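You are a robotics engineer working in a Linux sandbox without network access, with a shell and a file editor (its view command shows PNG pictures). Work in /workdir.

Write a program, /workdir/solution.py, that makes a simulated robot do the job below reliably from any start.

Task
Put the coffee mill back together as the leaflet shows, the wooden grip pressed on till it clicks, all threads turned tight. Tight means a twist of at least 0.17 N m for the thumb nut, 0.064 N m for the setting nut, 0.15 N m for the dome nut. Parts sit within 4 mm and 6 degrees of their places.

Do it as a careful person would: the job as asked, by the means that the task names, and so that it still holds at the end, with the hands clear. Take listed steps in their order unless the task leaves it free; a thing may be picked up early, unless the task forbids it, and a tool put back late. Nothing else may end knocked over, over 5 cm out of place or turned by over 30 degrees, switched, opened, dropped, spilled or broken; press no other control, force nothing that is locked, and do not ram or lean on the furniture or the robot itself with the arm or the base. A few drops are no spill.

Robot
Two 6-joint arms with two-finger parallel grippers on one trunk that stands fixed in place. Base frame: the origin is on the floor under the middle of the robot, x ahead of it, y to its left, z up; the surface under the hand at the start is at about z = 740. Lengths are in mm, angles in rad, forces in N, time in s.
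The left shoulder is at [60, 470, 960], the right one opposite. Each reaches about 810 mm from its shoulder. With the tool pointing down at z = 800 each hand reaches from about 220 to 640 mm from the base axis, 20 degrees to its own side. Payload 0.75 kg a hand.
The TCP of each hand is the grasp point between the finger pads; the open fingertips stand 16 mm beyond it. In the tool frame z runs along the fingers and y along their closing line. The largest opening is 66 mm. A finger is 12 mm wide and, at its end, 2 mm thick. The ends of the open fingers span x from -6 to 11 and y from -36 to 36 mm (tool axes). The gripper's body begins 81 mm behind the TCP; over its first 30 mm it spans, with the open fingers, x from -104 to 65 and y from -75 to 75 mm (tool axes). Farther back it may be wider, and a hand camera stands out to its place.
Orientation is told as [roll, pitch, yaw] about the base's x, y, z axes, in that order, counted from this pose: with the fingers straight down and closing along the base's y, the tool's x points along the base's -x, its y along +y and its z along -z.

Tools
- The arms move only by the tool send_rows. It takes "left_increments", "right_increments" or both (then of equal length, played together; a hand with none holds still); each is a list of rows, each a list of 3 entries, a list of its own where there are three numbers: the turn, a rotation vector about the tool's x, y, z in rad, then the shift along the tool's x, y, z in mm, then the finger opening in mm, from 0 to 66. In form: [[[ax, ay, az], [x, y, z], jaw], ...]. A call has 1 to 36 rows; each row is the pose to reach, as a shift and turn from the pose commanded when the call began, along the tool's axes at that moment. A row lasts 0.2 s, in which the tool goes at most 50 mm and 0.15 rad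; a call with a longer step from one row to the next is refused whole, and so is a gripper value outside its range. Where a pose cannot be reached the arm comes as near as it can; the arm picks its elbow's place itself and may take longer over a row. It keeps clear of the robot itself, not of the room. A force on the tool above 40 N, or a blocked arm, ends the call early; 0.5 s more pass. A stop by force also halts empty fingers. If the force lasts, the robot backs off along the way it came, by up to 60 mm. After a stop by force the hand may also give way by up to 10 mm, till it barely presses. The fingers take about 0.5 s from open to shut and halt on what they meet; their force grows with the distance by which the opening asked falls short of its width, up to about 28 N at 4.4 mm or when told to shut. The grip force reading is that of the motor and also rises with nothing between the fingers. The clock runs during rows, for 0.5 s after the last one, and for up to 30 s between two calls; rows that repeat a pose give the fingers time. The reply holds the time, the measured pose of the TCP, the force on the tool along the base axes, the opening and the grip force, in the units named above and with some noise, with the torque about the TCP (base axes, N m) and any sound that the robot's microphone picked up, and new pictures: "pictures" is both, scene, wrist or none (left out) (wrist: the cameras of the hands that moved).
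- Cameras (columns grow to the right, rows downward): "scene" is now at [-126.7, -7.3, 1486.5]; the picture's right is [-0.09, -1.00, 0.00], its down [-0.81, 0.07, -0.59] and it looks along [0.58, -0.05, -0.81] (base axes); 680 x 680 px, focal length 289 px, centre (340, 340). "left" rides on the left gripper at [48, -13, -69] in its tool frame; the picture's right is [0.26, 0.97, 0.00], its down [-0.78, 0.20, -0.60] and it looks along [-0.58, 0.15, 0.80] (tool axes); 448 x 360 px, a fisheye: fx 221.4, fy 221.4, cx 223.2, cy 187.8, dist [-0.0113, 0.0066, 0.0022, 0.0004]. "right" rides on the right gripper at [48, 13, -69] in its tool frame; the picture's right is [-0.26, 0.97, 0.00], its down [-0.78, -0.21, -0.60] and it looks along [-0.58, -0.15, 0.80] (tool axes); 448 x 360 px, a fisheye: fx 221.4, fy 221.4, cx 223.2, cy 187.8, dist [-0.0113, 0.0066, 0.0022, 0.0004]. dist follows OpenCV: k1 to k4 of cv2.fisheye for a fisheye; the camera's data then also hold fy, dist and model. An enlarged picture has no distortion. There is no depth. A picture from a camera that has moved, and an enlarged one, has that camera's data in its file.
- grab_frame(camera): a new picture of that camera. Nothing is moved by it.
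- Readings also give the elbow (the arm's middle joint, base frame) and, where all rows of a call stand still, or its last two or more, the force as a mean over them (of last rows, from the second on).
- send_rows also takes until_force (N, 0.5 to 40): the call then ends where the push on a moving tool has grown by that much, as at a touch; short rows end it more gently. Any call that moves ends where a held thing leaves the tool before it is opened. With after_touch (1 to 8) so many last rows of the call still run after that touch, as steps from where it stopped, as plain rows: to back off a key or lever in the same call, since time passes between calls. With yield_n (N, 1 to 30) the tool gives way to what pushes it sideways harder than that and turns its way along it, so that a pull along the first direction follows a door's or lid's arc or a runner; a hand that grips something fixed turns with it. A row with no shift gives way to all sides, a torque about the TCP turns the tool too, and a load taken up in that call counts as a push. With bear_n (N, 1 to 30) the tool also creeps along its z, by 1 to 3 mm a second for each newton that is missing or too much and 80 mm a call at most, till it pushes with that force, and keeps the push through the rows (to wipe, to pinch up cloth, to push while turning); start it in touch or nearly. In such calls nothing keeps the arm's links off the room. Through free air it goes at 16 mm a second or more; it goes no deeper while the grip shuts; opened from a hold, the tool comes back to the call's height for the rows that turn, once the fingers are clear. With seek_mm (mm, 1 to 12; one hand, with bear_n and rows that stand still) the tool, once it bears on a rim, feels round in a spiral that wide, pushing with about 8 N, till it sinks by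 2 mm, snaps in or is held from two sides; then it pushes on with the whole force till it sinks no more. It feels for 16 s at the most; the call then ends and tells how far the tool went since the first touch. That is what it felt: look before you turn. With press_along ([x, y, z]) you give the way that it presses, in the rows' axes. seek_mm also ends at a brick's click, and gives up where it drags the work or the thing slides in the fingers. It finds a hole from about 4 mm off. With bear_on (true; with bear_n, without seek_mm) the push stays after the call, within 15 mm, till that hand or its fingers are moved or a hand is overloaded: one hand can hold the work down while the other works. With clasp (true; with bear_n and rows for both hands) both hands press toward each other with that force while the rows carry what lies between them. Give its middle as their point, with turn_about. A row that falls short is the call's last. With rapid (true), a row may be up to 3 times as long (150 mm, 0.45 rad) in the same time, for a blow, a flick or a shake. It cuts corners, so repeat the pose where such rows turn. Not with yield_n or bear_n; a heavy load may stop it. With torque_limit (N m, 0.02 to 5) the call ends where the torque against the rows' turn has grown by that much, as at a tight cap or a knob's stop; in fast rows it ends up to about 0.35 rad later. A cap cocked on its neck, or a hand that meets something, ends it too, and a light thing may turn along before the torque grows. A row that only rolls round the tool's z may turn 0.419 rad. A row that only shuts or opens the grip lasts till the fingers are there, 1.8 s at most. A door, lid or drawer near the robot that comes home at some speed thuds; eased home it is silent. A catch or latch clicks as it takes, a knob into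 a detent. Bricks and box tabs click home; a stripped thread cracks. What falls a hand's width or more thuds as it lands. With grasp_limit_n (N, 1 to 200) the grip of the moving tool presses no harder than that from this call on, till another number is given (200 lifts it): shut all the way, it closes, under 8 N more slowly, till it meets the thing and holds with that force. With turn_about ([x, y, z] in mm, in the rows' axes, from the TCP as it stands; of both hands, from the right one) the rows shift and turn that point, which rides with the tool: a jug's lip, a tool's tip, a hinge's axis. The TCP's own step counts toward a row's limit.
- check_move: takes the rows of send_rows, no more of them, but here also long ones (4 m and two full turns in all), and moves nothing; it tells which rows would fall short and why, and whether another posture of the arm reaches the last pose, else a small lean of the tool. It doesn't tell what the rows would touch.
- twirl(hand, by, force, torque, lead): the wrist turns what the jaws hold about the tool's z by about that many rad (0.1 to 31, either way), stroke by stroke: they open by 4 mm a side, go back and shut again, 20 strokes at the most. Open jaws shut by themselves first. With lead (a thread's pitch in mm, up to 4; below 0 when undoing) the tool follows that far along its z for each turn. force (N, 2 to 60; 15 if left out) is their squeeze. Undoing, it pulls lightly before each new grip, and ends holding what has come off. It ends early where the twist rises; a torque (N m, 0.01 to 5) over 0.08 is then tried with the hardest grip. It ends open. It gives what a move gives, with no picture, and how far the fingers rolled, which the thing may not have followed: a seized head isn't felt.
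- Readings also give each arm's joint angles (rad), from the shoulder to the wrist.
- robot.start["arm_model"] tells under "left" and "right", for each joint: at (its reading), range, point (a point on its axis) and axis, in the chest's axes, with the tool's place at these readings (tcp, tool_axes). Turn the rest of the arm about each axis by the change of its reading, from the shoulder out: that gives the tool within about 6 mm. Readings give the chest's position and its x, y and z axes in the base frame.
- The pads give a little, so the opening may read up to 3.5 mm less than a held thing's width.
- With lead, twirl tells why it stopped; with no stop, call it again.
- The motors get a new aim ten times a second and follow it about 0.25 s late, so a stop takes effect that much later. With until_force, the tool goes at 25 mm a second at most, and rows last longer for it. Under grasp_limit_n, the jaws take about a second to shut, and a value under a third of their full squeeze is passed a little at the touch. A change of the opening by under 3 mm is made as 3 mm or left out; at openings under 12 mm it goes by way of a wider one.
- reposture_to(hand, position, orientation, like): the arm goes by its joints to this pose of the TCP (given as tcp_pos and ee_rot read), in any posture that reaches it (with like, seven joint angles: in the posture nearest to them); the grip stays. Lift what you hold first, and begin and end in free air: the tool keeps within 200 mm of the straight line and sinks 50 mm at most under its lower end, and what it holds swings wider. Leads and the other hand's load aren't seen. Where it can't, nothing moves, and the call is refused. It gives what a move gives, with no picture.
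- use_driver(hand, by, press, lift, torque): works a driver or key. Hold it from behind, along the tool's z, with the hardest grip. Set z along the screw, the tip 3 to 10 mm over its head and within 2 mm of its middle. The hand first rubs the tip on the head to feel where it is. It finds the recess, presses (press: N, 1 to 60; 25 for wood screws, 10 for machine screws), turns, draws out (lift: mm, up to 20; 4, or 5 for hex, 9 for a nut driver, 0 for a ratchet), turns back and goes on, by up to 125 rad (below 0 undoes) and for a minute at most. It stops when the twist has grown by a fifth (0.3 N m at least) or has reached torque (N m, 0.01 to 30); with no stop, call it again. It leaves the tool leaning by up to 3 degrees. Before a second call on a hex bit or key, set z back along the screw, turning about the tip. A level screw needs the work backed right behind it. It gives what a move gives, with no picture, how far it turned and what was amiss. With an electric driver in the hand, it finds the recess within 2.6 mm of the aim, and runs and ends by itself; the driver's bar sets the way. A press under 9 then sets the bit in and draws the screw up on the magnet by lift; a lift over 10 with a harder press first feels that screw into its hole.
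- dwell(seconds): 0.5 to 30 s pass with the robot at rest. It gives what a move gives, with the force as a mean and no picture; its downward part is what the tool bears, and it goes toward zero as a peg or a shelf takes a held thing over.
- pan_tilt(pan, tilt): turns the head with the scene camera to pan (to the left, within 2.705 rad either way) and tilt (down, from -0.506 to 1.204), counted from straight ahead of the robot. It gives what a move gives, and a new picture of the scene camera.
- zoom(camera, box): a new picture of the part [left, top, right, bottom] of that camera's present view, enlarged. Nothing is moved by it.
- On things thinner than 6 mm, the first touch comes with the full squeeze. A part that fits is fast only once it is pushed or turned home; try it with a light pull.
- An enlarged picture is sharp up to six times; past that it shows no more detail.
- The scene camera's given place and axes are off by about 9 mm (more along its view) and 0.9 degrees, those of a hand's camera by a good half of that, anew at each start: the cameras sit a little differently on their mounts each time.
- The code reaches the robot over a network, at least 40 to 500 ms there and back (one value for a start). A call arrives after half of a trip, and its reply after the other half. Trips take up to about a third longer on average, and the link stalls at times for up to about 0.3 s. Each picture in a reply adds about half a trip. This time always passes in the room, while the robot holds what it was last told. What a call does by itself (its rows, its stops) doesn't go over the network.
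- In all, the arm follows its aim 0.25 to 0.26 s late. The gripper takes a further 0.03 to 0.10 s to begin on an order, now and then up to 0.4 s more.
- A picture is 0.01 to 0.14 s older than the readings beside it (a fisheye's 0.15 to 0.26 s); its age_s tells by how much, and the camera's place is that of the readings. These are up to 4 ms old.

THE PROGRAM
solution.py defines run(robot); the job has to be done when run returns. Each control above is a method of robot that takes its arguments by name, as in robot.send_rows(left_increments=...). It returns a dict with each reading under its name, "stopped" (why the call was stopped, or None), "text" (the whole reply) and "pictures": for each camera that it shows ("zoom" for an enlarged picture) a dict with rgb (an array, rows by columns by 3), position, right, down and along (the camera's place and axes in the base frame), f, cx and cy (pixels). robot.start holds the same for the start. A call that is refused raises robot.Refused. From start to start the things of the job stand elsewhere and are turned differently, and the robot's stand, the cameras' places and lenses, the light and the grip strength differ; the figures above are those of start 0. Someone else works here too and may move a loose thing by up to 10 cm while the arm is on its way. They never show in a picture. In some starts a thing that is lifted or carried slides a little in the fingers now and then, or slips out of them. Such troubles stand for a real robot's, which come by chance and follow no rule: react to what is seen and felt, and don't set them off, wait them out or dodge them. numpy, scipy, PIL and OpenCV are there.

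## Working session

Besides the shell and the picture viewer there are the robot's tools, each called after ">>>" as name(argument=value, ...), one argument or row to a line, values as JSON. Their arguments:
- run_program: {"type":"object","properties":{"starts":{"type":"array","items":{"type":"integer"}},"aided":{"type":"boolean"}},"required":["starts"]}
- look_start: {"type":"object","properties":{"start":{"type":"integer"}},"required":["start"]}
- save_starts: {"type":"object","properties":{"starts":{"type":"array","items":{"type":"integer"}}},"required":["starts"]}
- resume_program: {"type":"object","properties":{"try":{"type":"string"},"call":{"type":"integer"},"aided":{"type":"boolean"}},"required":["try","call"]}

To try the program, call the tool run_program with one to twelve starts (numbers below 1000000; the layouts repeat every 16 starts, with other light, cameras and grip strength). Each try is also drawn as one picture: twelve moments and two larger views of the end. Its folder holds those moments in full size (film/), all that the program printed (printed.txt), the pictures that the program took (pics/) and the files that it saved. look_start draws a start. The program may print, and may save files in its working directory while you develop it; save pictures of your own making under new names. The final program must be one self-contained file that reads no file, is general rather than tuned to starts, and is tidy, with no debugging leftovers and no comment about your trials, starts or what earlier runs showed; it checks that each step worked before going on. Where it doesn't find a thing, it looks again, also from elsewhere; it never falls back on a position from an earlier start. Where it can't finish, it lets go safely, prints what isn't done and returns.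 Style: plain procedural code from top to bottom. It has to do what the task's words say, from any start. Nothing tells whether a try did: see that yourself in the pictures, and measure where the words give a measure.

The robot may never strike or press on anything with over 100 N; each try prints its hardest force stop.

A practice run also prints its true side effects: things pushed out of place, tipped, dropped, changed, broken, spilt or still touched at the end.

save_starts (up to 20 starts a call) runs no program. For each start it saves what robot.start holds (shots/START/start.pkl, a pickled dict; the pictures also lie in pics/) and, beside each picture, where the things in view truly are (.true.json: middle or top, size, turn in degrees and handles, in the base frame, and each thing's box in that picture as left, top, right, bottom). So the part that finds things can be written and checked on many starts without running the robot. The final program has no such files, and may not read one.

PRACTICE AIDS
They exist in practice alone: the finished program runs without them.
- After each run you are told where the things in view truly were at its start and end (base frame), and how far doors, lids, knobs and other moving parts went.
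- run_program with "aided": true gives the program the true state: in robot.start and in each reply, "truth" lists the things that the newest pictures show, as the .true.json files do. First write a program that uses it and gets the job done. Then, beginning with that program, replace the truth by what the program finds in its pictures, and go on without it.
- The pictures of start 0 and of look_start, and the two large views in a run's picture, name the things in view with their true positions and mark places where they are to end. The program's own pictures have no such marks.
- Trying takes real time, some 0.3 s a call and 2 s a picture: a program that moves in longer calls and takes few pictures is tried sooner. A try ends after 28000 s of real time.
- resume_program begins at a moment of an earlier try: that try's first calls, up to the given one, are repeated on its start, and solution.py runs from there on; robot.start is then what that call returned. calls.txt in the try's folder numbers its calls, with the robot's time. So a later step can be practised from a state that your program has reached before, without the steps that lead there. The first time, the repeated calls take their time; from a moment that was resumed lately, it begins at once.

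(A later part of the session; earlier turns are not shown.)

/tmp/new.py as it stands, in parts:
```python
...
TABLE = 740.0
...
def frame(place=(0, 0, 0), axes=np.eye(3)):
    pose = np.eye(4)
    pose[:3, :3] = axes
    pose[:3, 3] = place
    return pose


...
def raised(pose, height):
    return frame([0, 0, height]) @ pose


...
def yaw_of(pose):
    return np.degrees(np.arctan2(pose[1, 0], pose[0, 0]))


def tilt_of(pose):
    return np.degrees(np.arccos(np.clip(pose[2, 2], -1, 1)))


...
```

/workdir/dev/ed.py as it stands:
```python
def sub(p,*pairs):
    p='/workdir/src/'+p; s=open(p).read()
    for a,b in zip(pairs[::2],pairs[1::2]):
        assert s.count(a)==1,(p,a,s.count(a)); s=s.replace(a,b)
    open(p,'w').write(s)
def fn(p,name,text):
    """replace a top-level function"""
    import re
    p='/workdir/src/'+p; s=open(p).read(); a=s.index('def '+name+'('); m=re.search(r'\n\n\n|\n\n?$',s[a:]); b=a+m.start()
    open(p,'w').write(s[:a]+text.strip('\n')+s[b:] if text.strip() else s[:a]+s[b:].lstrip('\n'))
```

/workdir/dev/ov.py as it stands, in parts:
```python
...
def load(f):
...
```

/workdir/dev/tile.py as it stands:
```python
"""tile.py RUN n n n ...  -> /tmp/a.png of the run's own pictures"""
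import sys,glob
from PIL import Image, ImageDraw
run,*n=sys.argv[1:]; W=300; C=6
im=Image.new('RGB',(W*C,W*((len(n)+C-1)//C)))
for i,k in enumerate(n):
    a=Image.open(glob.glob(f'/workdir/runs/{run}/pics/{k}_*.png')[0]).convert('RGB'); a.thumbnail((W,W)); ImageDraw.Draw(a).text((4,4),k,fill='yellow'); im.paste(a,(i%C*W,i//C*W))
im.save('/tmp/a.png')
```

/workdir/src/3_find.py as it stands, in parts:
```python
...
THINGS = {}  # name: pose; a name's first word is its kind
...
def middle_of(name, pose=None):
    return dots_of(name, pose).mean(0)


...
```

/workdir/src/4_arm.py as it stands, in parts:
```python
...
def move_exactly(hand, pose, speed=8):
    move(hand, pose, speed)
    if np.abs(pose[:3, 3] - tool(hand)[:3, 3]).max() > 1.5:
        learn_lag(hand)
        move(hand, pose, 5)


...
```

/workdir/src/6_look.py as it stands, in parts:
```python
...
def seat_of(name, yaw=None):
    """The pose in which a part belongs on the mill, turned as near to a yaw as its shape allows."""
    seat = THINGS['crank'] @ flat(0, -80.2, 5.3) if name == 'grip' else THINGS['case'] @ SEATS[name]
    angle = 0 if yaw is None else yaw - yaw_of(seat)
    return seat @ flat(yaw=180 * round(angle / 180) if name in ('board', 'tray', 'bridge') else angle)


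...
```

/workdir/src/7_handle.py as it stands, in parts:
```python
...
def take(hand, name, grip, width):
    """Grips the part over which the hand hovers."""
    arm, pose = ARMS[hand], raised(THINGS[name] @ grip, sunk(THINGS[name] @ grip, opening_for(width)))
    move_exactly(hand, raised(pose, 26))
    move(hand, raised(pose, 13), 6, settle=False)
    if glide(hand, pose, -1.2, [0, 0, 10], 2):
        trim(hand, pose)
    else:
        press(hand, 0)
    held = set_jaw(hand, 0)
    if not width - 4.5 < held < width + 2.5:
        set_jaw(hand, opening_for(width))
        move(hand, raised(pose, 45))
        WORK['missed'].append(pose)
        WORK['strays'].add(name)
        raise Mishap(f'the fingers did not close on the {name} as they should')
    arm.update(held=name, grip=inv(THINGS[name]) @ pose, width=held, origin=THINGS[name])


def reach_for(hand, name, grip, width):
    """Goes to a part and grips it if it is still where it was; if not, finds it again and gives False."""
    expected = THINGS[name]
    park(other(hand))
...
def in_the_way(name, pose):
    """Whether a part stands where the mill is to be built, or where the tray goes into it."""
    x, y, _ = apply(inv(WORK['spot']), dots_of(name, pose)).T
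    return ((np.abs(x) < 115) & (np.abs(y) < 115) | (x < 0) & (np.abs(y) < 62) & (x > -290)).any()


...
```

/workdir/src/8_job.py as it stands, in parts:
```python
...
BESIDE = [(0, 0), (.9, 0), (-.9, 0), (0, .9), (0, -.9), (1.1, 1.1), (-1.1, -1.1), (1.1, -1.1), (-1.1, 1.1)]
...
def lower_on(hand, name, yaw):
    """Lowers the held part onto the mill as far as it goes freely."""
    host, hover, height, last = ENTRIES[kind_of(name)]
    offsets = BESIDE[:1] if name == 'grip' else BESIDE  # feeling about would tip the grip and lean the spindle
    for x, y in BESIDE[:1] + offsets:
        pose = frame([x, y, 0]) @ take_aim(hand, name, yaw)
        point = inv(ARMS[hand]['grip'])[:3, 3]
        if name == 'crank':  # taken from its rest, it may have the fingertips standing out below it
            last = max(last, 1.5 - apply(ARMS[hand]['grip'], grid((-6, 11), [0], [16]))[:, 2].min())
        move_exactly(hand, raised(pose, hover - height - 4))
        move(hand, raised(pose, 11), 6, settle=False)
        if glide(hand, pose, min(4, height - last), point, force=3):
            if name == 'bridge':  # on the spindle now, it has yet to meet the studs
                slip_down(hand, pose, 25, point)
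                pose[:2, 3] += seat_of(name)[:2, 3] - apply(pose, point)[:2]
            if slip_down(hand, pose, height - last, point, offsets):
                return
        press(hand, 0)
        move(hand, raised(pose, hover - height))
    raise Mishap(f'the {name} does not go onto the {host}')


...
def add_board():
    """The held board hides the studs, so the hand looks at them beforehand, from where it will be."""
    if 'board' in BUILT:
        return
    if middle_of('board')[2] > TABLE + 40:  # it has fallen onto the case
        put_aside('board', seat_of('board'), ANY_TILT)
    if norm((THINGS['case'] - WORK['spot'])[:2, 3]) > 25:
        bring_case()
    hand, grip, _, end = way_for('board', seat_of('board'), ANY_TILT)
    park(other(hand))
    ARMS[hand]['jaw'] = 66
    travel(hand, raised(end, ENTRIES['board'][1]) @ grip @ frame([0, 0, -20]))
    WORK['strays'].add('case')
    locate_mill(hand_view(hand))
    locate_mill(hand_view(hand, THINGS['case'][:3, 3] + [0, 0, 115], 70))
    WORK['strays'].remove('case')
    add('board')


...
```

```bash
cd /workdir && cat src/4_arm.py
```

```text
# ---------------------------------------------------------------- the arms

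SHOULDERS = {'left': np.array([60., 470, 960]), 'right': np.array([60., -470, 960])}
UPPER_ARM, FOREARM, HAND = 305.85, 300.0, 199.7
LOWEST, HIGHEST = np.array([-3, -1.2, .4, -2.2, .35, -2.6]), np.array([3, 1.41, 2.7, 2.2, 2.1, 2.6])
GIVE = np.array([5, 5, 5, 30, 30, 30]) / 1000  # rad for each N m
DOWN = np.diag([-1., 1, -1])
ROBOT = {}  # the link to the robot and its latest readings
ARMS = {hand: dict(errors=np.zeros(9),  # of the six joint readings and of the shoulder's place
                   mount=np.eye(4),  # how the hand's camera is off its given place
                   command=None,  # the joint angles last commanded
                   goal=None,  # the joint angles that they were to bring about
                   way=np.zeros(6),  # the direction in which each joint last went, against its friction
                   bias=np.zeros(6),  # what else each joint trails by, as under a load
                   held=None,  # the name of the part in the fingers
                   grip=None,  # the tool's pose in that part's frame
                   origin=None,  # where that part was taken from
                   jaw=66.0, width=0.0, barring=False) for hand in SHOULDERS}


class Mishap(Exception):
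    """A step didn't go as planned."""


def succeeds(action, *arguments):
    try:
        action(*arguments)
    except Mishap as mishap:
        print(f'Setback: {mishap}.')
        return False
    return True


def call(control, **arguments):
    try:
        reply = getattr(ROBOT['link'], control)(**arguments)
    except ROBOT['link'].Refused as refusal:
        raise Mishap(f'{control} was refused: {refusal}') from None
    if 'left_tcp_pos' in reply:
        ROBOT['now'] = reply
    return reply


def reading(hand, what):
    return ROBOT['now'][f'{hand}_{what}']


def aim(place, yaw, tilt=0):
    """The tool's pose with the fingers tilted from straight down toward the direction yaw (degrees)."""
    return frame(place, turn([0, 0, np.radians(yaw)]) @ turn([0, -np.radians(tilt), 0]) @ DOWN)


def chain(hand, angles):
    """A point on each joint's axis, the axes, and the tool's pose."""
    axes, axis_list = np.eye(3), []
    for angle, about in zip(angles, (2, 1, 1, 2, 1, 2)):
        axis_list.append(axes[:, about])
        axes = axes @ turn(np.eye(3)[about] * angle)
    shoulder = SHOULDERS[hand]
    elbow = shoulder + UPPER_ARM * turn(axis_list[1] * angles[1])[:, 2]
    wrist = elbow + FOREARM * axis_list[3]
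    points = np.array([shoulder, shoulder, elbow, wrist, wrist, wrist])
    return points, np.array(axis_list), frame(wrist + HAND * axes[:, 2], axes)


def forward(hand, angles):
    return chain(hand, angles)[2]


def inverse(hand, pose):
    wrist = pose[:3, 3] - HAND * pose[:3, 2] - SHOULDERS[hand]
    elbow = np.arccos(min(1, (wrist @ wrist - UPPER_ARM ** 2 - FOREARM ** 2) / (2 * UPPER_ARM * FOREARM)))
    swing = np.arctan2(wrist[1], wrist[0])
    lean = np.arccos(wrist[2] / norm(wrist)) - np.arctan2(FOREARM * np.sin(elbow), UPPER_ARM + FOREARM * np.cos(elbow))
    rest = (turn([0, 0, swing]) @ turn([0, lean + elbow, 0])).T @ pose[:3, :3]
    return np.array([swing, lean, elbow, np.arctan2(rest[1, 2], rest[0, 2]), np.arccos(np.clip(rest[2, 2], -1, 1)),
                     np.arctan2(rest[2, 1], -rest[2, 0])])


def true_pose(hand, angles, errors=None):
    errors = ARMS[hand]['errors'] if errors is None else errors
    return frame(errors[6:]) @ forward(hand, angles + errors[:6])


def angles_for(hand, pose):
    errors = ARMS[hand]['errors']
    return inverse(hand, frame(-errors[6:]) @ pose) - errors[:6]


def read_pose(hand):
    return frame(reading(hand, 'tcp_pos'), Rotation.from_euler('xyz', reading(hand, 'ee_rot')).as_matrix() @ DOWN)


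def joints(hand):
    return inverse(hand, read_pose(hand))


def tool(hand):
    return true_pose(hand, joints(hand))


def weight_on(hand, angles):
    """The torques that the links' weight puts on the joints."""
    points, axes, pose = chain(hand, angles)
    weight = np.zeros(6)
    for mass, middle, borne_by in ((.8, points[1:3].mean(0), 2), (.9, points[2:4].mean(0), 3),
                                   (.9, apply(pose, [-12, 0, -115]), 6)):
        weight[:borne_by] += (axes * np.cross(middle - points, [0, 0, -.00981 * mass])).sum(1)[:borne_by]
    return weight


def lag(hand, angles):
    """How far the soft joints trail their command: by friction, by the links' weight and by the load."""
    weight = weight_on(hand, angles)
    friction = ARMS[hand]['way'] * [4, 3 + 1.25 * abs(weight[1]), 8, 2.6, 2.1, 5]
    return (friction - weight * [0, 2.45, 2.75, 10, 6, 0]) / 1000 + ARMS[hand]['bias']


def learn_lag(hand):
    """Takes what the arm now trails by as what it will trail by on its further way."""
    arm = ARMS[hand]
    arm['goal'] = joints(hand)
    arm['bias'] += arm['command'] - arm['goal'] - lag(hand, arm['goal'])


def anchor(hand):
    """Commands the present pose outright, so that the rows that follow start from a known command."""
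    arm = ARMS[hand]
    arm.update(goal=joints(hand), way=np.zeros(6), bias=np.zeros(6))
    command = arm['goal'] + lag(hand, arm['goal'])
    pose = forward(hand, command)
    call('reposture_to', hand=hand, position=pose[:3, 3].tolist(), like=reading(hand, 'joint angles'),
         orientation=Rotation.from_matrix(pose[:3, :3] @ DOWN).as_euler('xyz').tolist())
    arm['command'] = command


def lost_load(hand):
    return ARMS[hand]['held'] and reading(hand, 'width') < .4 * ARMS[hand]['width'] - .5


def send(hand, commands, **options):
    """Sends one row for each set of joint angles. Tells whether the torque limit among the options ended the call."""
    arm = ARMS[hand]
    for first in range(0, len(commands), 36):
        start = inv(forward(hand, arm['command']))
        steps = [change_to(start @ forward(hand, angles), np.eye(4)) for angles in commands[first:first + 36]]
        rows = [[step[3:].tolist(), step[:3].tolist(), float(arm['jaw'])] for step in steps]
        reply = call('send_rows', **{f'{hand}_increments': rows}, **options)
        arm['command'] = commands[first:first + 36][-1]
        if reply['stopped'] or 'out of reach' in reply['text']:
            arm['command'] = joints(hand)
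            anchor(hand)
        if reply['stopped']:
            if 'torque' not in reply['stopped']:
                raise Mishap(reply['stopped'])
            return True
    if lost_load(hand):
        raise Mishap(f'the {arm["held"]} left the fingers')
    return False


def wait_till_still(hand):
    for _ in range(12):
        before = joints(hand)
        call('dwell', seconds=.5)
        if np.abs(joints(hand) - before).max() < .004:
            return


def follow(hand, path, settle=True):
    """Leads the joints through a list of angles. To settle, the command ends where friction keeps them still."""
    arm, commands = ARMS[hand], []
    for angles in path:
        arm['way'] = np.clip(arm['way'] + (angles - arm['goal']) / .002, -1, 1)
        arm['goal'] = angles
        commands.append(angles + lag(hand, angles))
    if settle:
        arm['way'] = np.zeros(6)
        commands += [commands[-1], arm['goal'] + lag(hand, arm['goal'])]
    send(hand, commands)
    if np.abs(joints(hand) - arm['goal']).max() > .03:
        wait_till_still(hand)


def path_between(hand, start, end, speed, straight):
    """Joint angles, row by row, that ease from start to end at no more than speed mm a row."""
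    first = forward(hand, start)
    change = change_to(forward(hand, end), first)

    def on_the_way(share):
        return inverse(hand, nudged(first, share * change)) if straight else start + share * (end - start)

    poses = [forward(hand, on_the_way(share)) for share in np.linspace(0, 1, 9)]
    steps = np.array([change_to(b, a) for a, b in zip(poses, poses[1:])])
    rows = max(norm(steps[:, :3], axis=1).max() / speed, norm(steps[:, 3:], axis=1).max() / min(.12, speed / 170),
               np.abs(end - start).max() / 8 / .16)
    count = int(np.ceil(4 * np.pi * rows + .01))
    return [on_the_way((1 - np.cos(np.pi * (i + 1) / count)) / 2) for i in range(count)]


def move(hand, pose, speed=8, settle=True):
    follow(hand, path_between(hand, ARMS[hand]['goal'], angles_for(hand, pose), speed, True), settle)


def move_exactly(hand, pose, speed=8):
    move(hand, pose, speed)
    if np.abs(pose[:3, 3] - tool(hand)[:3, 3]).max() > 1.5:
        learn_lag(hand)
        move(hand, pose, 5)


def trim(hand, pose):
    """Brings the fingertips onto their line by the wrist alone, whose joints stick the least."""
    for _ in range(3):
        miss = apply(inv(tool(hand)) @ pose, [0, 0, 10])[:2]
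        if norm(miss) < .7:
            return
        _, axes, now = chain(hand, joints(hand))
        change = np.linalg.solve((HAND + 10) * (np.cross(axes[3:5], now[:3, 2]) @ now[:3, :2]).T, miss)
        send(hand, [ARMS[hand]['command'] + np.r_[0, 0, 0, change, 0]])
        ARMS[hand]['goal'] = joints(hand)


def shift(hand, by, rows=1):
    """Shifts the command as it stands; against something solid that makes about 0.6 N for each mm."""
    start = forward(hand, ARMS[hand]['command'])
    send(hand, [inverse(hand, frame(np.multiply(by, (i + 1) / rows)) @ start) for i in range(rows)])
    ARMS[hand]['goal'] = joints(hand)


def roll(hand, angle, rate=.4, **options):
    """Turns the wrist, clockwise as seen from behind the tool."""
    count = int(abs(angle) / rate) + 1
    start = ARMS[hand]['command']
    stopped = send(hand, [start + np.eye(6)[5] * angle * (i + 1) / count for i in range(count)], **options)
    ARMS[hand]['goal'] = joints(hand)
    return stopped


def set_jaw(hand, opening):
    ARMS[hand]['jaw'] = min(66, opening)
    send(hand, [ARMS[hand]['command']] * 2)
    return reading(hand, 'width')


def press(hand, force):
    """Bears straight down on what the tool touches, by straining the soft joints as that force does."""
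    arm = ARMS[hand]
    points, axes, pose = chain(hand, joints(hand))
    give = GIVE * (axes * np.cross(pose[:3, 3] - points, [0, 0, -force / 1000])).sum(1)
    arm.update(goal=joints(hand), way=np.zeros(6), bias=np.zeros(6))
    send(hand, np.linspace(arm['command'], arm['goal'] + lag(hand, arm['goal']) + give, 4)[1:])


def glide(hand, pose, depth, point, step=1.2, force=4.0):
    """Sinks in small steps till the tool is depth below the pose, keeping a point of the tool on its line.

    Gives False where something bears the tool with the force before it gets there.
    """
    outward = turn([0, 0, joints(hand)[0]])
    free, least, before, push = [], np.inf, np.inf, 3
    for count in range(90):
        out, aside, above = (apply(tool(hand), point) - apply(pose, point)) @ outward
        if above < -depth:
            return True
        least = min(least, above + step * count)
        late = above + step * count - least
        if late < 2 and len(free) < 8:
            free.append(reading(hand, 'force')[2])
        if late > 1.5 * force + 10 or late > force + 2.5 and reading(hand, 'force')[2] > np.median(free) + force:
            break
        least += .1
        push = min(6, push + .7) if abs(aside) > 1 and abs(aside - before) < .25 else 3  # the shoulder sticks
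        before, wound = aside, 500 * (ARMS[hand]['command'][0] - joints(hand)[0])
        shift(hand, outward @ [np.clip(-.3 * out, -.2, .2) * step,
                               -.6 * aside - push * np.clip(aside / .6, -1, 1) - wound, -step])
    return False
```

```bash
cd /workdir && sed -n '/^\[211 /,/^\[419 /p' runs/072_start18/log.txt | cut -c1-170 | head -64; grep -E "errors|place_view" runs/072_start18/log.txt | cut -c1-200; ls runs/072_start18/*.pkl | xargs -n1 basename | tr '\n' ' '; cat dev/ov.py
```

```text
[211 469s] load 0.86/119 [-0.3  0.5 -1.3  0.3  3.9 -0.2] board [263.3   2.8 918.4] y-86 ERR[1.3 3.6 4.1] dy-0.1 t3.9/4
[230 493s] glide False 4 
     x [-0.6 -0.4 -0.1  0.1  0.2  0.1 -0.3 -0.   0.1  0.1  0.   0.1  0.   0. ] 
     y [ 0.9  0.1  0.2 -0.1 -0.6 -0.9 -0.3 -0.5 -0.8 -0.9 -0.9 -1.  -0.9 -1.1] 
     z [ 8.   7.6  5.8  4.   3.7  2.8  0.9 -0.  -0.9 -1.  -1.2 -1.1 -1.1 -1.1] 
     F [-0.6  0.6  0.8  0.7  1.5  1.7  0.6  0.   4.4  5.2  7.4  9.   9.5  9.9]
[234 499s] load 0.87/92 [ 0.4  0.3 -0.4 -0.4  0.2 -0.1] board [262.1   4.1 919. ] y-86 ERR[1.1 4.1 3.7] dy0.9 t0.4/0
[252 520s] glide False 4 
     x [-0.3 -0.3  0.2 -0.   0.1 -0.3 -0.1  0.2  0.3  0.6  1.   0.9  0.9  0.8] 
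     y [-0.2  0.2 -0.6 -0.5 -0.5  0.4  0.  -0.1 -0.1 -1.1 -1.7 -1.7 -1.8 -2. ] 
     z [ 8.2  7.   6.1  4.6  4.   1.9  1.3 -0.5 -0.6 -0.3 -0.9 -1.3 -1.3 -1.5] 
     F [ 0.5  0.5  0.7  0.   1.2  0.8  1.7  0.8  4.5  3.9  6.5  6.4  7.7 10.1]
[256 526s] load 0.94/91 [ 0.   0.1 -0.1 -0.5 -0.   0. ] board [261.7   1.7 917.1] y-86 ERR[0.7 3.7 3.8] dy0.7 t0.5/0
[275 549s] glide False 4 
     x [ 0.5  0.1 -0.1 -0.2 -0.1 -0.1  0.   0.1  0.1  0.4  0.3  0.3  0.2  0.1] 
     y [-0.9 -0.8 -0.2  0.4 -0.1  0.1 -0.3 -0.1 -0.2 -0.8 -1.  -1.2 -1.2 -1.3] 
     z [ 8.   6.8  5.9  4.6  3.2  1.8  0.4  0.1 -0.3 -0.6 -1.1 -1.3 -1.5 -1.5] 
     F [ 1.6  1.   1.5  0.4  0.5  0.7  1.5  1.1  0.5  5.9  5.2 10.2  9.4 10.5]
[279 555s] load 0.90/89 [ 0.1 -0.1  0.  -0.3  0.1 -0.1] board [262.3   3.1 916.1] y-86 ERR[1.3 4.1 3.8] dy-0.0 t0.2/0
[300 580s] glide False 4 
     x [ 0.4  0.3  0.3  0.  -0.1  0.3  0.4  0.3  0.4  0.3  0.5  0.5  0.5  0.5] 
     y [-1.  -1.2 -1.4 -0.9 -0.6 -0.9 -0.7 -0.6 -1.  -1.1 -1.4 -1.4 -1.5 -1.5] 
     z [ 5.6  4.8  4.5  2.2  1.8  1.4  0.7 -1.  -1.  -1.3 -2.5 -3.2 -3.6 -3.9] 
     F [0.4 0.2 1.7 1.  0.2 0.8 2.8 2.5 3.1 6.1 6.9 5.6 7.1 5.8]
[304 586s] load 0.92/88 [-0.5  0.  -1.1 -1.2  0.1  0.1] board [261.2  -0.  920.4] y-86 ERR[1.2 4.  4.1] dy0.8 t1.2/1
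[321 607s] glide False 4 
     x [-0.4  0.1  0.2  0.1  0.1  0.2  0.   0.3  0.2  0.2  0.6  0.6  1.   1.2] 
     y [ 3.1  2.4  2.   1.8  1.7  1.1  1.5  0.7  0.8  0.8 -0.1 -0.3 -1.6 -2. ] 
     z [ 8.3  7.2  7.   6.3  4.3  3.3  1.9  1.2 -0.3 -0.4 -0.7 -0.6 -0.7 -0.8] 
     F [ 0.1  0.7  1.7  0.9  0.6 -0.2  0.3  0.4  1.7  3.   3.1  3.6  6.9  7. ]
[325 612s] load 0.89/89 [ 0.  -0.1  0.4 -0.3 -0.2  0. ] board [262.6   5.2 917.3] y-86 ERR[1.6 4.2 3. ] dy0.9 t0.3/0
[343 634s] glide False 4 
     x [-0.3 -0.3 -0.1 -0.2 -0.3 -0.3 -0.3 -0.   0.5  0.5  0.5  0.4  0.4  0.2] 
     y [ 0.1  0.2 -0.7 -0.1  0.4  0.4  0.4 -0.2 -0.8 -0.9 -1.1 -1.4 -1.5 -1.5] 
     z [ 6.6  6.2  5.1  3.4  2.1  1.  -0.8 -0.8 -0.9 -1.1 -1.4 -1.6 -2.1 -2.5] 
     F [-0.1  0.8  0.9  1.2  0.1  1.7  2.9  4.5  6.7  6.5  7.1  9.8  8.8  7.2]
[347 640s] load 0.91/90 [ 0.2  0.1 -0.6 -0.4 -0.  -0. ] board [261.2   1.5 917.3] y-86 ERR[1.2 3.5 4. ] dy0.6 t0.3/0
[364 660s] glide False 4 
     x [-1.2 -0.7 -0.6 -0.4 -0.4 -0.  -0.5 -0.2 -0.1 -0.3 -0.1  0.3  0.3  0.3] 
     y [ 0.5  0.6  0.4  0.8  0.4 -0.2  0.8  0.8  0.5  0.5  0.2 -0.8 -0.8 -0.9] 
     z [ 7.6  6.8  6.3  3.8  2.9  2.2  0.5 -0.3 -0.8 -0.6 -0.5 -0.9 -1.  -1. ] 
     F [1.1 1.1 1.2 0.3 1.5 1.1 0.2 1.6 3.6 3.6 4.6 5.5 6.9 8.4]
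[368 666s] load 0.90/86 [ 0.1 -0.2  0.4 -0.2 -0.   0. ] board [262.8   4.3 917.4] y-86 ERR[0.8 4.3 3.1] dy0.6 t0.1/0
[384 686s] glide True 4 at0 [ 0.  -0.3 -0.1] end [ 0.1 -0.9 -4.4  6.7]
[400 703s] glide False 56.0 
     x [ 0.1  0.  -0.1  0.   0.3  0.1 -0.2 -0.9 -1.1 -1.4 -1.3 -1.3 -1.3 -1.3] 
     y [-0.8 -0.6 -0.2 -0.3 -0.3  0.1 -0.3  0.5  0.8  1.   1.   0.9  0.7  0.6] 
     z [ -8.6 -10.6 -11.5 -12.9 -15.  -16.8 -19.5 -21.6 -25.6 -27.9 -28.  -28.  -28.2 -28.5] 
     F [ 6.5  5.5  5.7  6.2  6.3  5.5  5.6  5.2  4.1  6.   7.  10.6 11.3 15.7]
[409 715s] glide False 56.0 
     x [-1.1 -1.  -1.1 -1.  -0.9 -0.9 -1. ] 
     y [-1.6 -1.8 -1.8 -1.7 -1.8 -1.8 -1.9] 
     z [-24.1 -26.1 -28.4 -29.1 -29.2 -29.2 -29.3] 
     F [ 1.7  2.6  3.9  7.1  8.9  9.3 12. ]
[419 727s] glide False 56.0 
[20 33s] place_view left True 0.86/518 [-7.4 12.9 -1.7  3.8  0.1 -0.2]
[22 38s] place_view left True 0.91/159 [-2.7  0.1 -0.3  0.2 -0.3  0.3]
[24 43s] place_view left True 0.78/791 [-2.3 -0.2 -1.1 -0.3  0.1  0.2]
[26 49s] place_view left True 0.80/177 [-1.5  0.9  0.7  0.  -0.3  0.3]
[28 53s] place_view left True 0.84/716 [-0.5  0.8 -1.2  0.7  0.1  0. ]
[30 58s] place_view left True 0.82/731 [ 2.6 -0.7 -2.2  0.3  0.1 -0.1]
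[43 79s] place_view right True 0.79/877 [-10.9  11.9   0.3   2.1  -0.6  -5. ]
[45 84s] place_view right True 0.85/361 [-1.5 -2.3  0.3 -0.   0.2 -0.1]
[47 90s] place_view right True 0.73/652 [-0.3  0.2 -1.   0.2 -0.1 -0. ]
[49 95s] place_view right True 0.80/457 [ 0.5 -0.5 -0.7  0.   0.1  0.1]
[51 99s] place_view right True 0.82/665 [ 0.3 -0.4  0.4 -0.3 -0.   0. ]
[53 104s] place_view right True 0.78/682 [ 1.7 -0.5 -0.5  0.1  0.   0.1]
[54 110s] errors left [-0.4  0.6 -0.2  3.3  2.1 -0.1] [ 2.4 -0.6  1.4] rms [1.  0.6 1.1 2.9 1.8 1.8] 6
[54 110s] errors right [-0.1  0.2 -0.5  1.2 -1.4  5. ] [-2.4  0.6 -1.3] rms [0.5 0.2 0.3 1.4 0.7 0.3] 6
calls.pkl m0176_board.pkl state0.pkl state1.pkl state2.pkl state27.pkl v0019_mount.pkl v0020_cal.pkl v0022_cal.pkl v0024_cal.pkl v0026_cal.pkl v0028_cal.pkl v0030_cal.pkl v0042_mount.pkl v0043_cal.pkl v0045_cal.pkl v0047_cal.pkl v0049_cal.pkl v0051_cal.pkl v0053_cal.pkl v0054_scene.pkl v0057_loc_thumb.pkl v0068_load_thumb.pkl v0081_loc_thumb.pkl v0083_loc_tray.pkl v0093_load_tray.pkl v0106_loc_tray.pkl v0109_loc_case.pkl v0142_loc_case.pkl v0145_loc_board.pkl v0168_mill.pkl v0170_mill.pkl v0180_sea0_board.pkl v0180_sea1_board.pkl v0180_sea2_board.pkl v0183_loc_tray.pkl v0184_loc_thumb.pkl v0188_loc_tray.pkl v0189_loc_thumb.pkl v0190_exa0_board.pkl v0190_exa0_thumb.pkl v0190_exa1_board.pkl v0190_exa1_thumb.pkl v0192_mill.pkl v0193_mill.pkl v0195_loc_board.pkl v0211_load_board.pkl v0234_load_board.pkl v0256_load_board.pkl v0279_load_board.pkl v0304_load_board.pkl v0325_load_board.pkl v0347_load_board.pkl v0368_load_board.pkl v0469_load_board.pkl """ov.py run_glob pattern... : overlays of the saved fits -> /tmp/a.png"""
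exec(open('/workdir/dev/lib.py').read())
import os
sys.path.insert(0,'/workdir/dev')
from tile import tile
MESH={**SHAPES,**{f'F{s}':FINGERS[s] for s in FINGERS},**{f'T{s}':FINGERTIPS[s] for s in FINGERS}}
PN={}
def load(f):
    d=pickle.load(open(f,'rb')); un=lambda L:[(MESH[k],o) for k,o in L]
    R=os.path.dirname(f)
    if R not in PN:
        N=[n for n,c,r in pickle.load(open(R+'/calls.pkl','rb')) if c in('zoom','grab_frame','pan_tilt')]
        PN[R]=dict(zip(N[::-1],sorted(glob.glob(R+'/pics/*.png'),key=lambda a:-int(os.path.basename(a).split('_')[0]))))
    png=PN[R][d['n']]
    pic=dict(rgb=cv2.imread(png)[:,:,::-1].copy(),f=d['f'],cx=d['centre'][0]+.5,cy=d['centre'][1]+.5,dist=d['dist'])
    return view_of(pic,piece(d['rig']),d['mount'],un(d['screens'])),[dict(t,shapes=un(t['shapes'])) for t in d['pieces']],d
def restore(d):
    S=pickle.loads(d['before']); THINGS.clear(); THINGS.update(S['THINGS']); BUILT[:]=S['BUILT']; WORK.update(S['WORK']); SCENE.update(S['SCENE']); ROBOT['now']=S['now']
    for h in ARMS: ARMS[h].update(S['ARMS'][h])
if __name__=='__main__':
    F=[f for a in sys.argv[1:] if ':' in a for f in sorted(glob.glob('/workdir/runs/%s/v*%s*.pkl'%tuple(a.split(':'))))]
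    ims=[]
    for f in F:
        v,P,d=load(f); ims.append(drawn(v,P) if 'raw' not in sys.argv else (255*(v['rgb'][:,:,::-1]/255.)**.7).astype('uint8'))
    print(ims[0].shape,len(F)); n=len(F); tile(ims,min(n,3) if n<7 else 4,448 if n<7 else 380,labels=[f.split('/')[-2][:3]+'/'+f.split('start')[1][:-4] for f in F])
```

```bash
cd /workdir && python3 dev/ov.py 072_start18:0192 072_start18:0193 072_start18:0211 072_start18:0234 072_start18:0368 072_start18:0469; python3 - <<'E'
import pickle,numpy as np
for n in ('0192_mill','0193_mill','0211_load_board','0234_load_board','0256_load_board','0368_load_board','0469_load_board'):
    d=pickle.load(open(f'/workdir/runs/072_start18/v{n}.pkl','rb'))
    print(n,[(t['name'][:9],t['centre'],t['yaw'],t.get('tilt')) for t in d['truth'] if t['name'] in('mill case','top board')], d['rig'][:3,3].round(1), d['rig'][:3,2].round(2))
E
```

```text
0192_mill [('mill case', [260.0, -1.0, 812.0], 3.0, 0), ('top board', [320.0, 121.0, 749.0], 175.0, 5)] [221.2  -3.5 950.6] [-0. -0. -1.]
0193_mill [('mill case', [260.0, -1.0, 812.0], 3.0, 0), ('top board', [320.0, 121.0, 749.0], 175.0, 5)] [221.2  -3.5 950.6] [-0. -0. -1.]
0211_load_board [('mill case', [260.0, -4.0, 812.0], 2.0, 0), ('top board', [262.0, -1.0, 918.0], -176.0, 4)] [-0. -0.  0.] [-0.  0.  1.]
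0234_load_board [('mill case', [260.0, -4.0, 812.0], 1.0, 0), ('top board', [261.0, 0.0, 919.0], -177.0, 0)] [ 0. -0. -0.] [ 0. -0.  1.]
0256_load_board [('mill case', [260.0, -4.0, 812.0], 1.0, 0), ('top board', [261.0, -2.0, 917.0], -177.0, 0)] [-0. -0. -0.] [ 0. -0.  1.]
0368_load_board [('mill case', [260.0, -4.0, 812.0], 1.0, 0), ('top board', [262.0, 0.0, 918.0], -177.0, 0)] [-0.  0. -0.] [ 0. -0.  1.]
0469_load_board [('mill case', [261.0, -7.0, 865.0], -4.0, 1), ('top board', [258.0, 3.0, 924.0], -172.0, 20)] [ 0.  0. -0.] [ 0. -0.  1.]Traceback (most recent call last):
  File "/workdir/dev/ov.py", line 5, in <module>
    from tile import tile
  File "/workdir/dev/tile.py", line 7, in <module>
    a=Image.open(glob.glob(f'/workdir/runs/{run}/pics/{k}_*.png')[0]).convert('RGB'); a.thumbnail((W,W)); ImageDraw.Draw(a).text((4,4),k,fill='yellow'); im.paste(a,(i%C*W,i//C*W))
                 ~~~~~~~~~~~~~~~~~~~~~~~~~~~~~~~~~~~~~~~~~~~~~~~~^^^
IndexError: list index out of range
```

View /tmp/a.png

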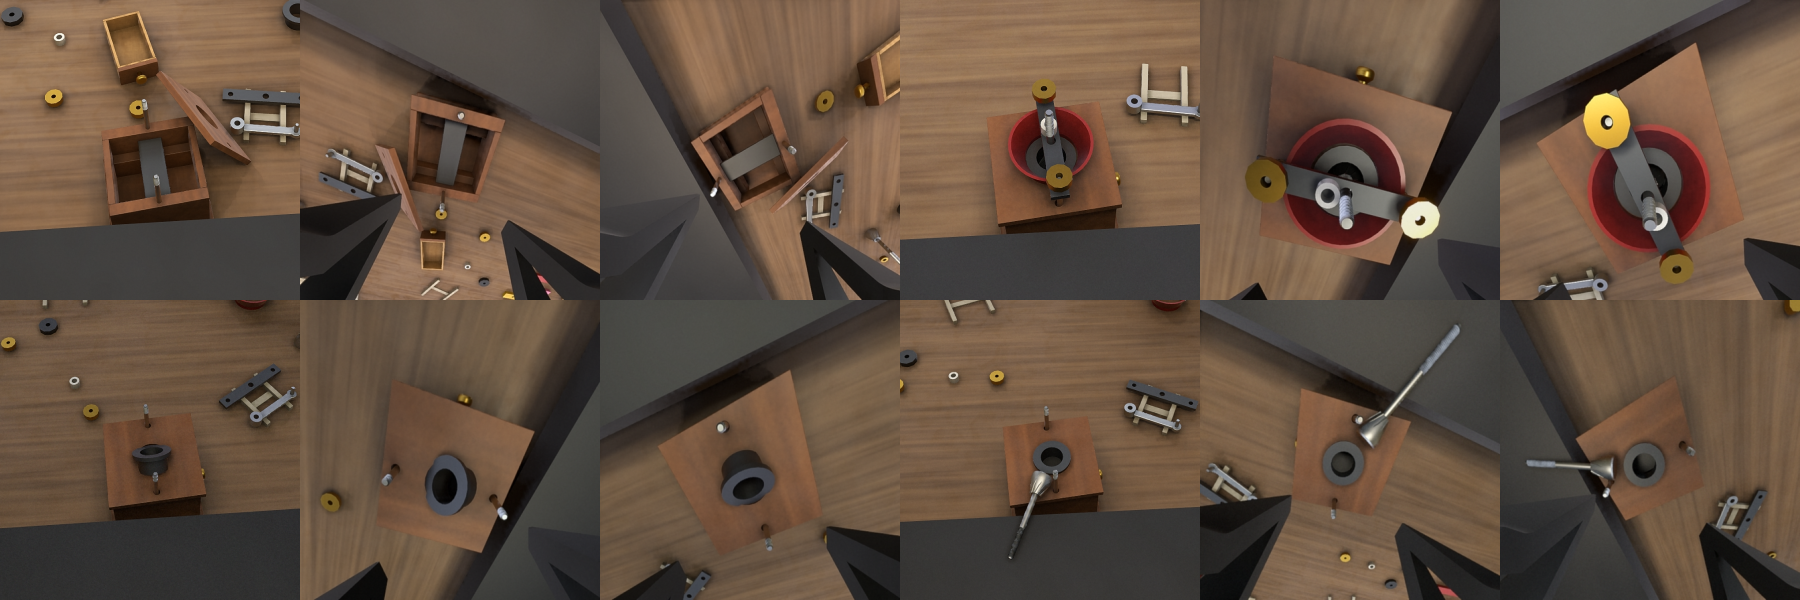

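```bash
cd /workdir && for f in runs/0[5-7]*/log.txt; do awk '/step 2 top board/{p=1} /step 3 /{p=0} p&&/glide (True|False) (4|56)/{printf "%s%s ", substr($4,1,1), $5}' $f; echo; done | grep -v '^$' | sort | uniq -c | sort -rn | head -20; git -C /workdir status 2>/dev/null | head -1; cat dev/tile.py | head -3; grep -l "from tile import" dev/*.py; ls dev/__pycache__ 2>/dev/null
```

```text
     74 T4 T56.0 
      4 T4 T56.0 T4 
      2 T4 F56.0 T56.0 
      1 T4 F56.0 F56.0 T56.0 
      1 F4 T4 T56.0 
      1 F4 F4 F4 T4 T56.0 
      1 F4 F4 F4 F4 F4 F4 F4 T4 F56.0 F56.0 F56.0 F56.0 F56.0 F56.0 F56.0 F56.0 F56.0 
      1 F4 F4 F4 F4 F4 F4 F4 F4 F4 F4 T4 T56.0 
      1 F4 F4 F4 F4 F4 F4 F4 F4 F4 F4 
"""tile.py RUN n n n ...  -> /tmp/a.png of the run's own pictures"""
import sys,glob
from PIL import Image, ImageDraw
dev/fit1.py
dev/fit2.py
dev/fit3.py
dev/fit4.py
dev/handfit.py
dev/lay.py
dev/ov.py
dev/sh.py
```

```bash
cd /workdir && cat > /tmp/e.py <<'E'
exec(open('/workdir/dev/ed.py').read())
sub('7_handle.py',"""    arm.update(held=name, grip=inv(THINGS[name]) @ pose, width=held, origin=THINGS[name])
""","""    arm.update(held=name, grip=inv(THINGS[name]) @ pose, width=held, origin=THINGS[name])
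    *aside, above = (inv(seat_of(name)) @ THINGS[name])[:3, 3]
    if name in ('board', 'bridge') and norm(aside) < 9 and above > 0 and tilt_of(THINGS[name]) < 25:
        level = raised(seat_of(name, yaw_of(THINGS[name])), above + 2)
        move_exactly(hand, level @ arm['grip'], 4)  # cocked on the studs, it would lift the case along
""")
sub('8_job.py',"""    if middle_of('board')[2] > TABLE + 40:  # it has fallen onto the case
""","""    if in_the_way('board', THINGS['board']):
""",
"""    for x, y in BESIDE[:1] + offsets:
        pose = frame([x, y, 0]) @ take_aim""","""    for x, y in BESIDE[:1] + (BESIDE[:1] if name == 'board' else offsets):
        pose = frame([x, y, 0]) @ take_aim""")
E
python3 /tmp/e.py; cp dev/tile.py dev/pics.py; cat > dev/tile.py <<'E'
import cv2, numpy as np
def tile(ims,C=3,W=448,labels=None,out='/tmp/a.png'):
    ims=[cv2.resize(i,(W,int(W*i.shape[0]/i.shape[1])),interpolation=cv2.INTER_AREA) for i in ims]
    H=max(i.shape[0] for i in ims); o=np.zeros((H*((len(ims)+C-1)//C),W*C,3),np.uint8)
    for k,a in enumerate(ims):
        if labels: a=cv2.putText(a.copy(),labels[k],(4,14),0,.45,(0,255,255))
        o[k//C*H:k//C*H+a.shape[0],k%C*W:k%C*W+W]=a
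    cv2.imwrite(out,o)
E
sed -i 's/"""tile.py/"""pics.py/' dev/pics.py; grep -n "def seat_of" -A6 src/6_look.py; ls runs | grep 068; grep -n "" runs/068_start211/printed.txt | head
```

```text
268:def seat_of(name, yaw=None):
269-    """The pose in which a part belongs on the mill, turned as near to a yaw as its shape allows."""
270-    seat = THINGS['crank'] @ flat(0, -80.2, 5.3) if name == 'grip' else THINGS['case'] @ SEATS[name]
271-    angle = 0 if yaw is None else yaw - yaw_of(seat)
272-    return seat @ flat(yaw=180 * round(angle / 180) if name in ('board', 'tray', 'bridge') else angle)
273-
274-
068_start200
068_start201
068_start202
068_start203
068_start204
068_start205
068_start206
068_start207
068_start208
068_start209
068_start210
068_start211
1:Setback: stopped in row 34 (right hand): the held thing left the tool; the commanded pose is now the measured one.
2:Setback: stopped in row 3 (left hand): the held thing left the tool; the commanded pose is now the measured one.
3:Setback: the crank does not turn with the dome nut.
4:The mill is together.
```

```bash
cd /workdir && ls runs/068_start211 | head; wc -l runs/068_start211/calls.txt; sed -n 1,3p runs/068_start211/calls.txt | cut -c1-250; awk '{print $0}' runs/068_start211/calls.txt | cut -c1-100 | grep -nE "scene|reposture" | awk -F: '{print $2}' | tr '\n' ';' | cut -c1-5000; cat /tmp/x_probe2.py
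```

```text
calls.txt
film
film.png
pics
printed.txt
solution.py
2400 runs/068_start211/calls.txt
1 0.9 s reposture_to
2 1.9 s reposture_to
3 3.3 s pan_tilt
1 0.9 s reposture_to;2 1.9 s reposture_to;210 361.7 s reposture_to;217 377.5 s reposture_to;218 378.5 s reposture_to;614 974.9 s reposture_to;620 987.5 s reposture_to;621 988.5 s reposture_to;900 1403.6 s reposture_to;1567 2322.3 s reposture_to;1570 2326.4 s reposture_to;1573 2330.4 s reposture_to;2137 3171.0 s reposture_to;2138 3172.0 s reposture_to;
def run(robot):
    ROBOT.update(link=robot, now=robot.start)
    np.set_printoptions(precision=2, suppress=True, linewidth=200)
    print(robot.start['text'][:200])
    print('q', joints('left'), 'tcp', reading('left', 'tcp_pos'), reading('left', 'ee_rot'), 'F', reading('left', 'force'), reading('left', 'moment'), reading('left', 'width'))
    r = robot.grab_frame(camera='left')
    for t in r.get('truth', []):
        if t['name'] in ('mill case', 'top board'): print(t['name'], t['centre'], t['yaw'], t.get('tilt'))
    robot.zoom(camera='scene', box=[250, 300, 450, 500])
```

```bash
cd /workdir && cat dev/tight2.py; python3 - <<'E'
import glob,os,json
R='runs/068_start211'
C=[l.split() for l in open(R+'/calls.txt')]
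P=sorted(glob.glob(R+'/pics/*.png'),key=lambda a:int(os.path.basename(a).split('_')[0]))
N=[c for c in C if c[3] in('zoom','grab_frame','pan_tilt')]
print(len(P),len(N),P[:5])
M=list(zip(N[::-1],P[::-1]))[::-1]
out=[]
for c,p in M:
    if 640<int(c[0])<1420:
        j=json.load(open(p[:-4]+'.json')); pos=j.get('position') or j
        out.append(f"{c[0]}:{os.path.basename(p)[:3]}@{[round(x) for x in pos]}".replace(' ',''))
print(' '.join(out))
E
```

```text
import sys,glob,pickle,re,numpy as np
for R in sorted(glob.glob('/workdir/runs/'+sys.argv[1])):
    C=pickle.load(open(R+'/calls.pkl','rb')); S={int(s):int(n) for n,s in re.findall(r'\[(\d+) \d+s\] =+ step (\d+)',open(R+'/log.txt').read())}; S[27]=9999
    def rel(T,k):
        g=lambda n:[t for t in T if t['name']==n]
        if k<2:
            c=g('mill case') or [None]; c=c[0]
            if not c: return None
            a=np.radians(c['yaw']+90); p=np.array(c['centre'][:2])+(k*2-1)*50*np.array([-np.sin(a),np.cos(a)])
            t=[t for t in g('thumb nut') if np.linalg.norm(p-t['centre'][:2])<8]
            return t[0]['yaw']-c['yaw'] if t else None
        a,b=g(['setting nut','dome nut'][k-2]),g('burr spindle')
        return a[0]['yaw']-b[0]['yaw'] if a and b else None
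    def after(n0,k):
        for n,c,r in C:
            if n>=n0 and r.get('truth'):
                x=rel(r['truth'],k)
                if x is not None: return x
        return np.nan
    out=[]
    for k,steps in enumerate(((10,11,14,18,23),(12,13,14,18,23),(16,17,18,22,23),(21,22,23,24))):
        a0=after(S.get(steps[0],9999),k); out.append(' '.join(f"{(a0-after(S.get(s,9999),k)+[180,180,100,0][k])%360-[180,180,100,0][k]:4.0f}" for s in steps[1:]))
    print(R.split('start')[1],' | '.join(out))
207 204 ['runs/068_start211/pics/000_scene.png', 'runs/068_start211/pics/000_left.png', 'runs/068_start211/pics/000_right.png', 'runs/068_start211/pics/003_scene.png', 'runs/068_start211/pics/007_zoom.png']
644:698@[332,51,961] 647:701@[305,-46,964] 652:706@[303,-46,965] 673:728@[315,-45,966] 685:740@[314,-43,963] 697:753@[313,-42,962] 707:763@[312,-42,960] 717:773@[311,-42,960] 737:794@[542,251,870] 751:808@[194,-8,1000] 752:809@[195,-8,1000] 774:832@[178,10,1023] 777:835@[190,-50,1002] 800:858@[215,40,960] 803:861@[223,-59,963] 809:867@[189,-46,966] 847:906@[202,-58,966] 859:918@[202,-57,966] 871:931@[202,-57,967] 883:943@[202,-57,964] 894:954@[203,-56,963] 905:966@[225,-59,960] 927:988@[198,-56,961] 941:100@[185,-52,1000] 963:102@[185,-46,961] 978:104@[219,-58,961] 1020:108@[220,-56,959] 1047:111@[203,-54,958] 1063:112@[198,-50,958] 1087:115@[320,-41,1002] 1108:117@[312,-39,962] 1167:123@[321,-38,961] 1177:124@[312,-37,960] 1209:127@[296,-37,959] 1236:130@[295,-33,957] 1265:133@[202,-53,1000] 1286:135@[204,-51,962] 1300:136@[476,172,867] 1314:138@[232,22,1036] 1315:138@[232,23,1036] 1357:142@[235,41,1030] 1359:142@[477,250,869] 1372:144@[234,19,1041] 1373:144@[234,19,1041] 1408:147@[243,45,1035] 1411:147@[245,-44,1014]
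```

```bash
cd /workdir && cat > solution.py <<'E'
def run(robot):
    for camera in ('left', 'scene'):
        for t in robot.grab_frame(camera=camera).get('truth', []):
            if t['name'] in ('mill case', 'thumb nut', 'iron bridge'):
                print(camera, {k: v for k, v in t.items() if k != 'box'})
E
```

```text
(no output)
```

>>> resume_program(
  try="068_start211",
  call=1300,
  aided=true,
)

```text
start 211: the program ran to its end; ended at 1938 s after 2 calls; force stops 0; side effects: none; picture: runs/073_start211/film.png
truly, at the start (base frame, mm): mill case middle [645.0, -58.0, 812.0], turned -100.0 degrees; grounds tray middle [484.0, 92.0, 757.0], turned -81.0 degrees; top board middle [660.0, 106.0, 754.0], turned -85.0 degrees; burr ring middle [574.0, -189.0, 752.0], turned -89.0 degrees; burr spindle middle [578.0, -248.0, 797.0], turned -74.0 degrees; red hopper middle [672.0, -227.0, 756.0], turned -94.0 degrees; iron bridge middle [492.0, -149.0, 753.0], turned -62.0 degrees; white spacer middle [524.0, 161.0, 746.0], turned -100.0 degrees; mill crank middle [444.0, -173.0, 761.0], turned -62.0 degrees; brass collar middle [414.0, -328.0, 744.0], turned -66.0 degrees; thumb nut middle [588.0, 244.0, 746.0], turned -98.0 degrees; thumb nut middle [429.0, 261.0, 746.0], turned -58.0 degrees; setting nut middle [526.0, 248.0, 745.0], turned -71.0 degrees; dome nut middle [568.0, -348.0, 749.0], turned -77.0 degrees; wooden grip middle [577.0, -299.0, 759.0], turned -69.0 degrees; bridge rest middle [468.0, -161.0, 745.0], turned -62.0 degrees
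truly, at the end (base frame, mm): mill case middle [266.0, 7.0, 812.0], turned 8.0 degrees; grounds tray middle [269.0, -7.0, 767.0], turned 8.0 degrees; top board middle [267.0, 8.0, 829.0], turned -172.0 degrees; burr ring middle [268.0, 8.0, 825.0], turned -6.0 degrees; burr spindle middle [268.0, 7.0, 867.0], turned -39.0 degrees; red hopper middle [268.0, 8.0, 849.0], turned -10.0 degrees; iron bridge middle [267.0, 7.0, 868.0], turned -173.0 degrees; white spacer middle [524.0, 161.0, 746.0], turned -100.0 degrees; mill crank middle [444.0, -173.0, 761.0], turned -62.0 degrees; brass collar middle [414.0, -328.0, 744.0], turned -66.0 degrees; thumb nut middle [217.0, 0.0, 877.0], turned 135.0 degrees; thumb nut middle [316.0, 14.0, 878.0], turned -61.0 degrees; setting nut middle [526.0, 248.0, 745.0], turned -71.0 degrees; dome nut middle [568.0, -348.0, 749.0], turned -77.0 degrees; wooden grip middle [577.0, -299.0, 759.0], turned -69.0 degrees; board rest middle [660.0, 108.0, 745.0], turned -86.0 degrees
left {'name': 'mill case', 'centre': [266.0, 7.0, 812.0], 'size': [128.0, 128.0, 144.0], 'yaw': 8.0, 'tilt': 0, 'foot_top_z': [740.0, 884.0]}
left {'name': 'iron bridge', 'centre': [267.0, 7.0, 868.0], 'size': [122.0, 18.0, 6.0], 'yaw': -173.0, 'tilt': 0, 'foot_top_z': [865.0, 871.0]}
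left {'name': 'thumb nut', 'centre': [217.0, 0.0, 877.0], 'size': [25.0, 25.0, 13.0], 'yaw': 135.0, 'tilt': 0, 'foot_top_z': [871.0, 884.0]}
left {'name': 'thumb nut', 'centre': [316.0, 14.0, 878.0], 'size': [25.0, 25.0, 13.0], 'yaw': -61.0, 'tilt': 0, 'foot_top_z': [871.0, 884.0]}
scene {'name': 'mill case', 'centre': [266.0, 7.0, 812.0], 'size': [128.0, 128.0, 144.0], 'yaw': 8.0, 'tilt': 0, 'foot_top_z': [740.0, 884.0]}
scene {'name': 'iron bridge', 'centre': [267.0, 7.0, 868.0], 'size': [122.0, 18.0, 6.0], 'yaw': -173.0, 'tilt': 0, 'foot_top_z': [865.0, 871.0]}
scene {'name': 'thumb nut', 'centre': [217.0, 0.0, 877.0], 'size': [25.0, 25.0, 13.0], 'yaw': 135.0, 'tilt': 0, 'foot_top_z': [871.0, 884.0]}
scene {'name': 'thumb nut', 'centre': [316.0, 14.0, 878.0], 'size': [25.0, 25.0, 13.0], 'yaw': -61.0, 'tilt': 0, 'foot_top_z': [871.0, 884.0]}
```

```bash
cd /workdir && cat solution.py | head -5; python3 dev/tight2.py '067*'
```

```text
def run(robot):
    for camera in ('left', 'scene'):
        for t in robot.grab_frame(camera=camera).get('truth', []):
            if t['name'] in ('mill case', 'thumb nut', 'iron bridge'):
                print(camera, {k: v for k, v in t.items() if k != 'box'})
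112  -25   27   27   27 |  -31   47   47   47 |  -76   -8   -8   -8 |  117  116  116
113  -25   43   43   43 |  -52   45   45   44 |  -88   -8   -7   -8 |  126   50   50
114  -26   37   37   37 |  -53   47   46   46 |  -91   -7   -7   -6 |  116   40   39
115  -31   39   39   39 |  -12   40   40   39 |  -78   -6   -6   -6 |  142   17   16
120  -28   49   49   48 |  -48   65   65   65 | -100   -7   -6   -7 |  133   80   80
121  -15   27   28   27 |  -57   48   48   48 |  -89   -4   -5   -4 |  111   76   76
122  -32   40   40   40 |  -15   56   56   56 |  -75   -8   -9   -8 |  126   20   21
123  -36   37   37   37 |  -44   61   61   61 |  -99   -8   -8   -8 |   91  331  332
124  -31   39   38   38 |  -23   65   64   64 |  -91   -8   -8   -8 |  135   28   28
125  -12   41   41   41 |  -39   50   49   49 |  -96   -9   -9   -9 |  108   26   26
126  -55   28   28   28 |  -57   53   53   52 |  -81   -6   -6   -6 |  104  329  330
127  -24   29   29   29 |  -38   51   50   50 |  -85   -6   -6   -6 |  149  140  139
```

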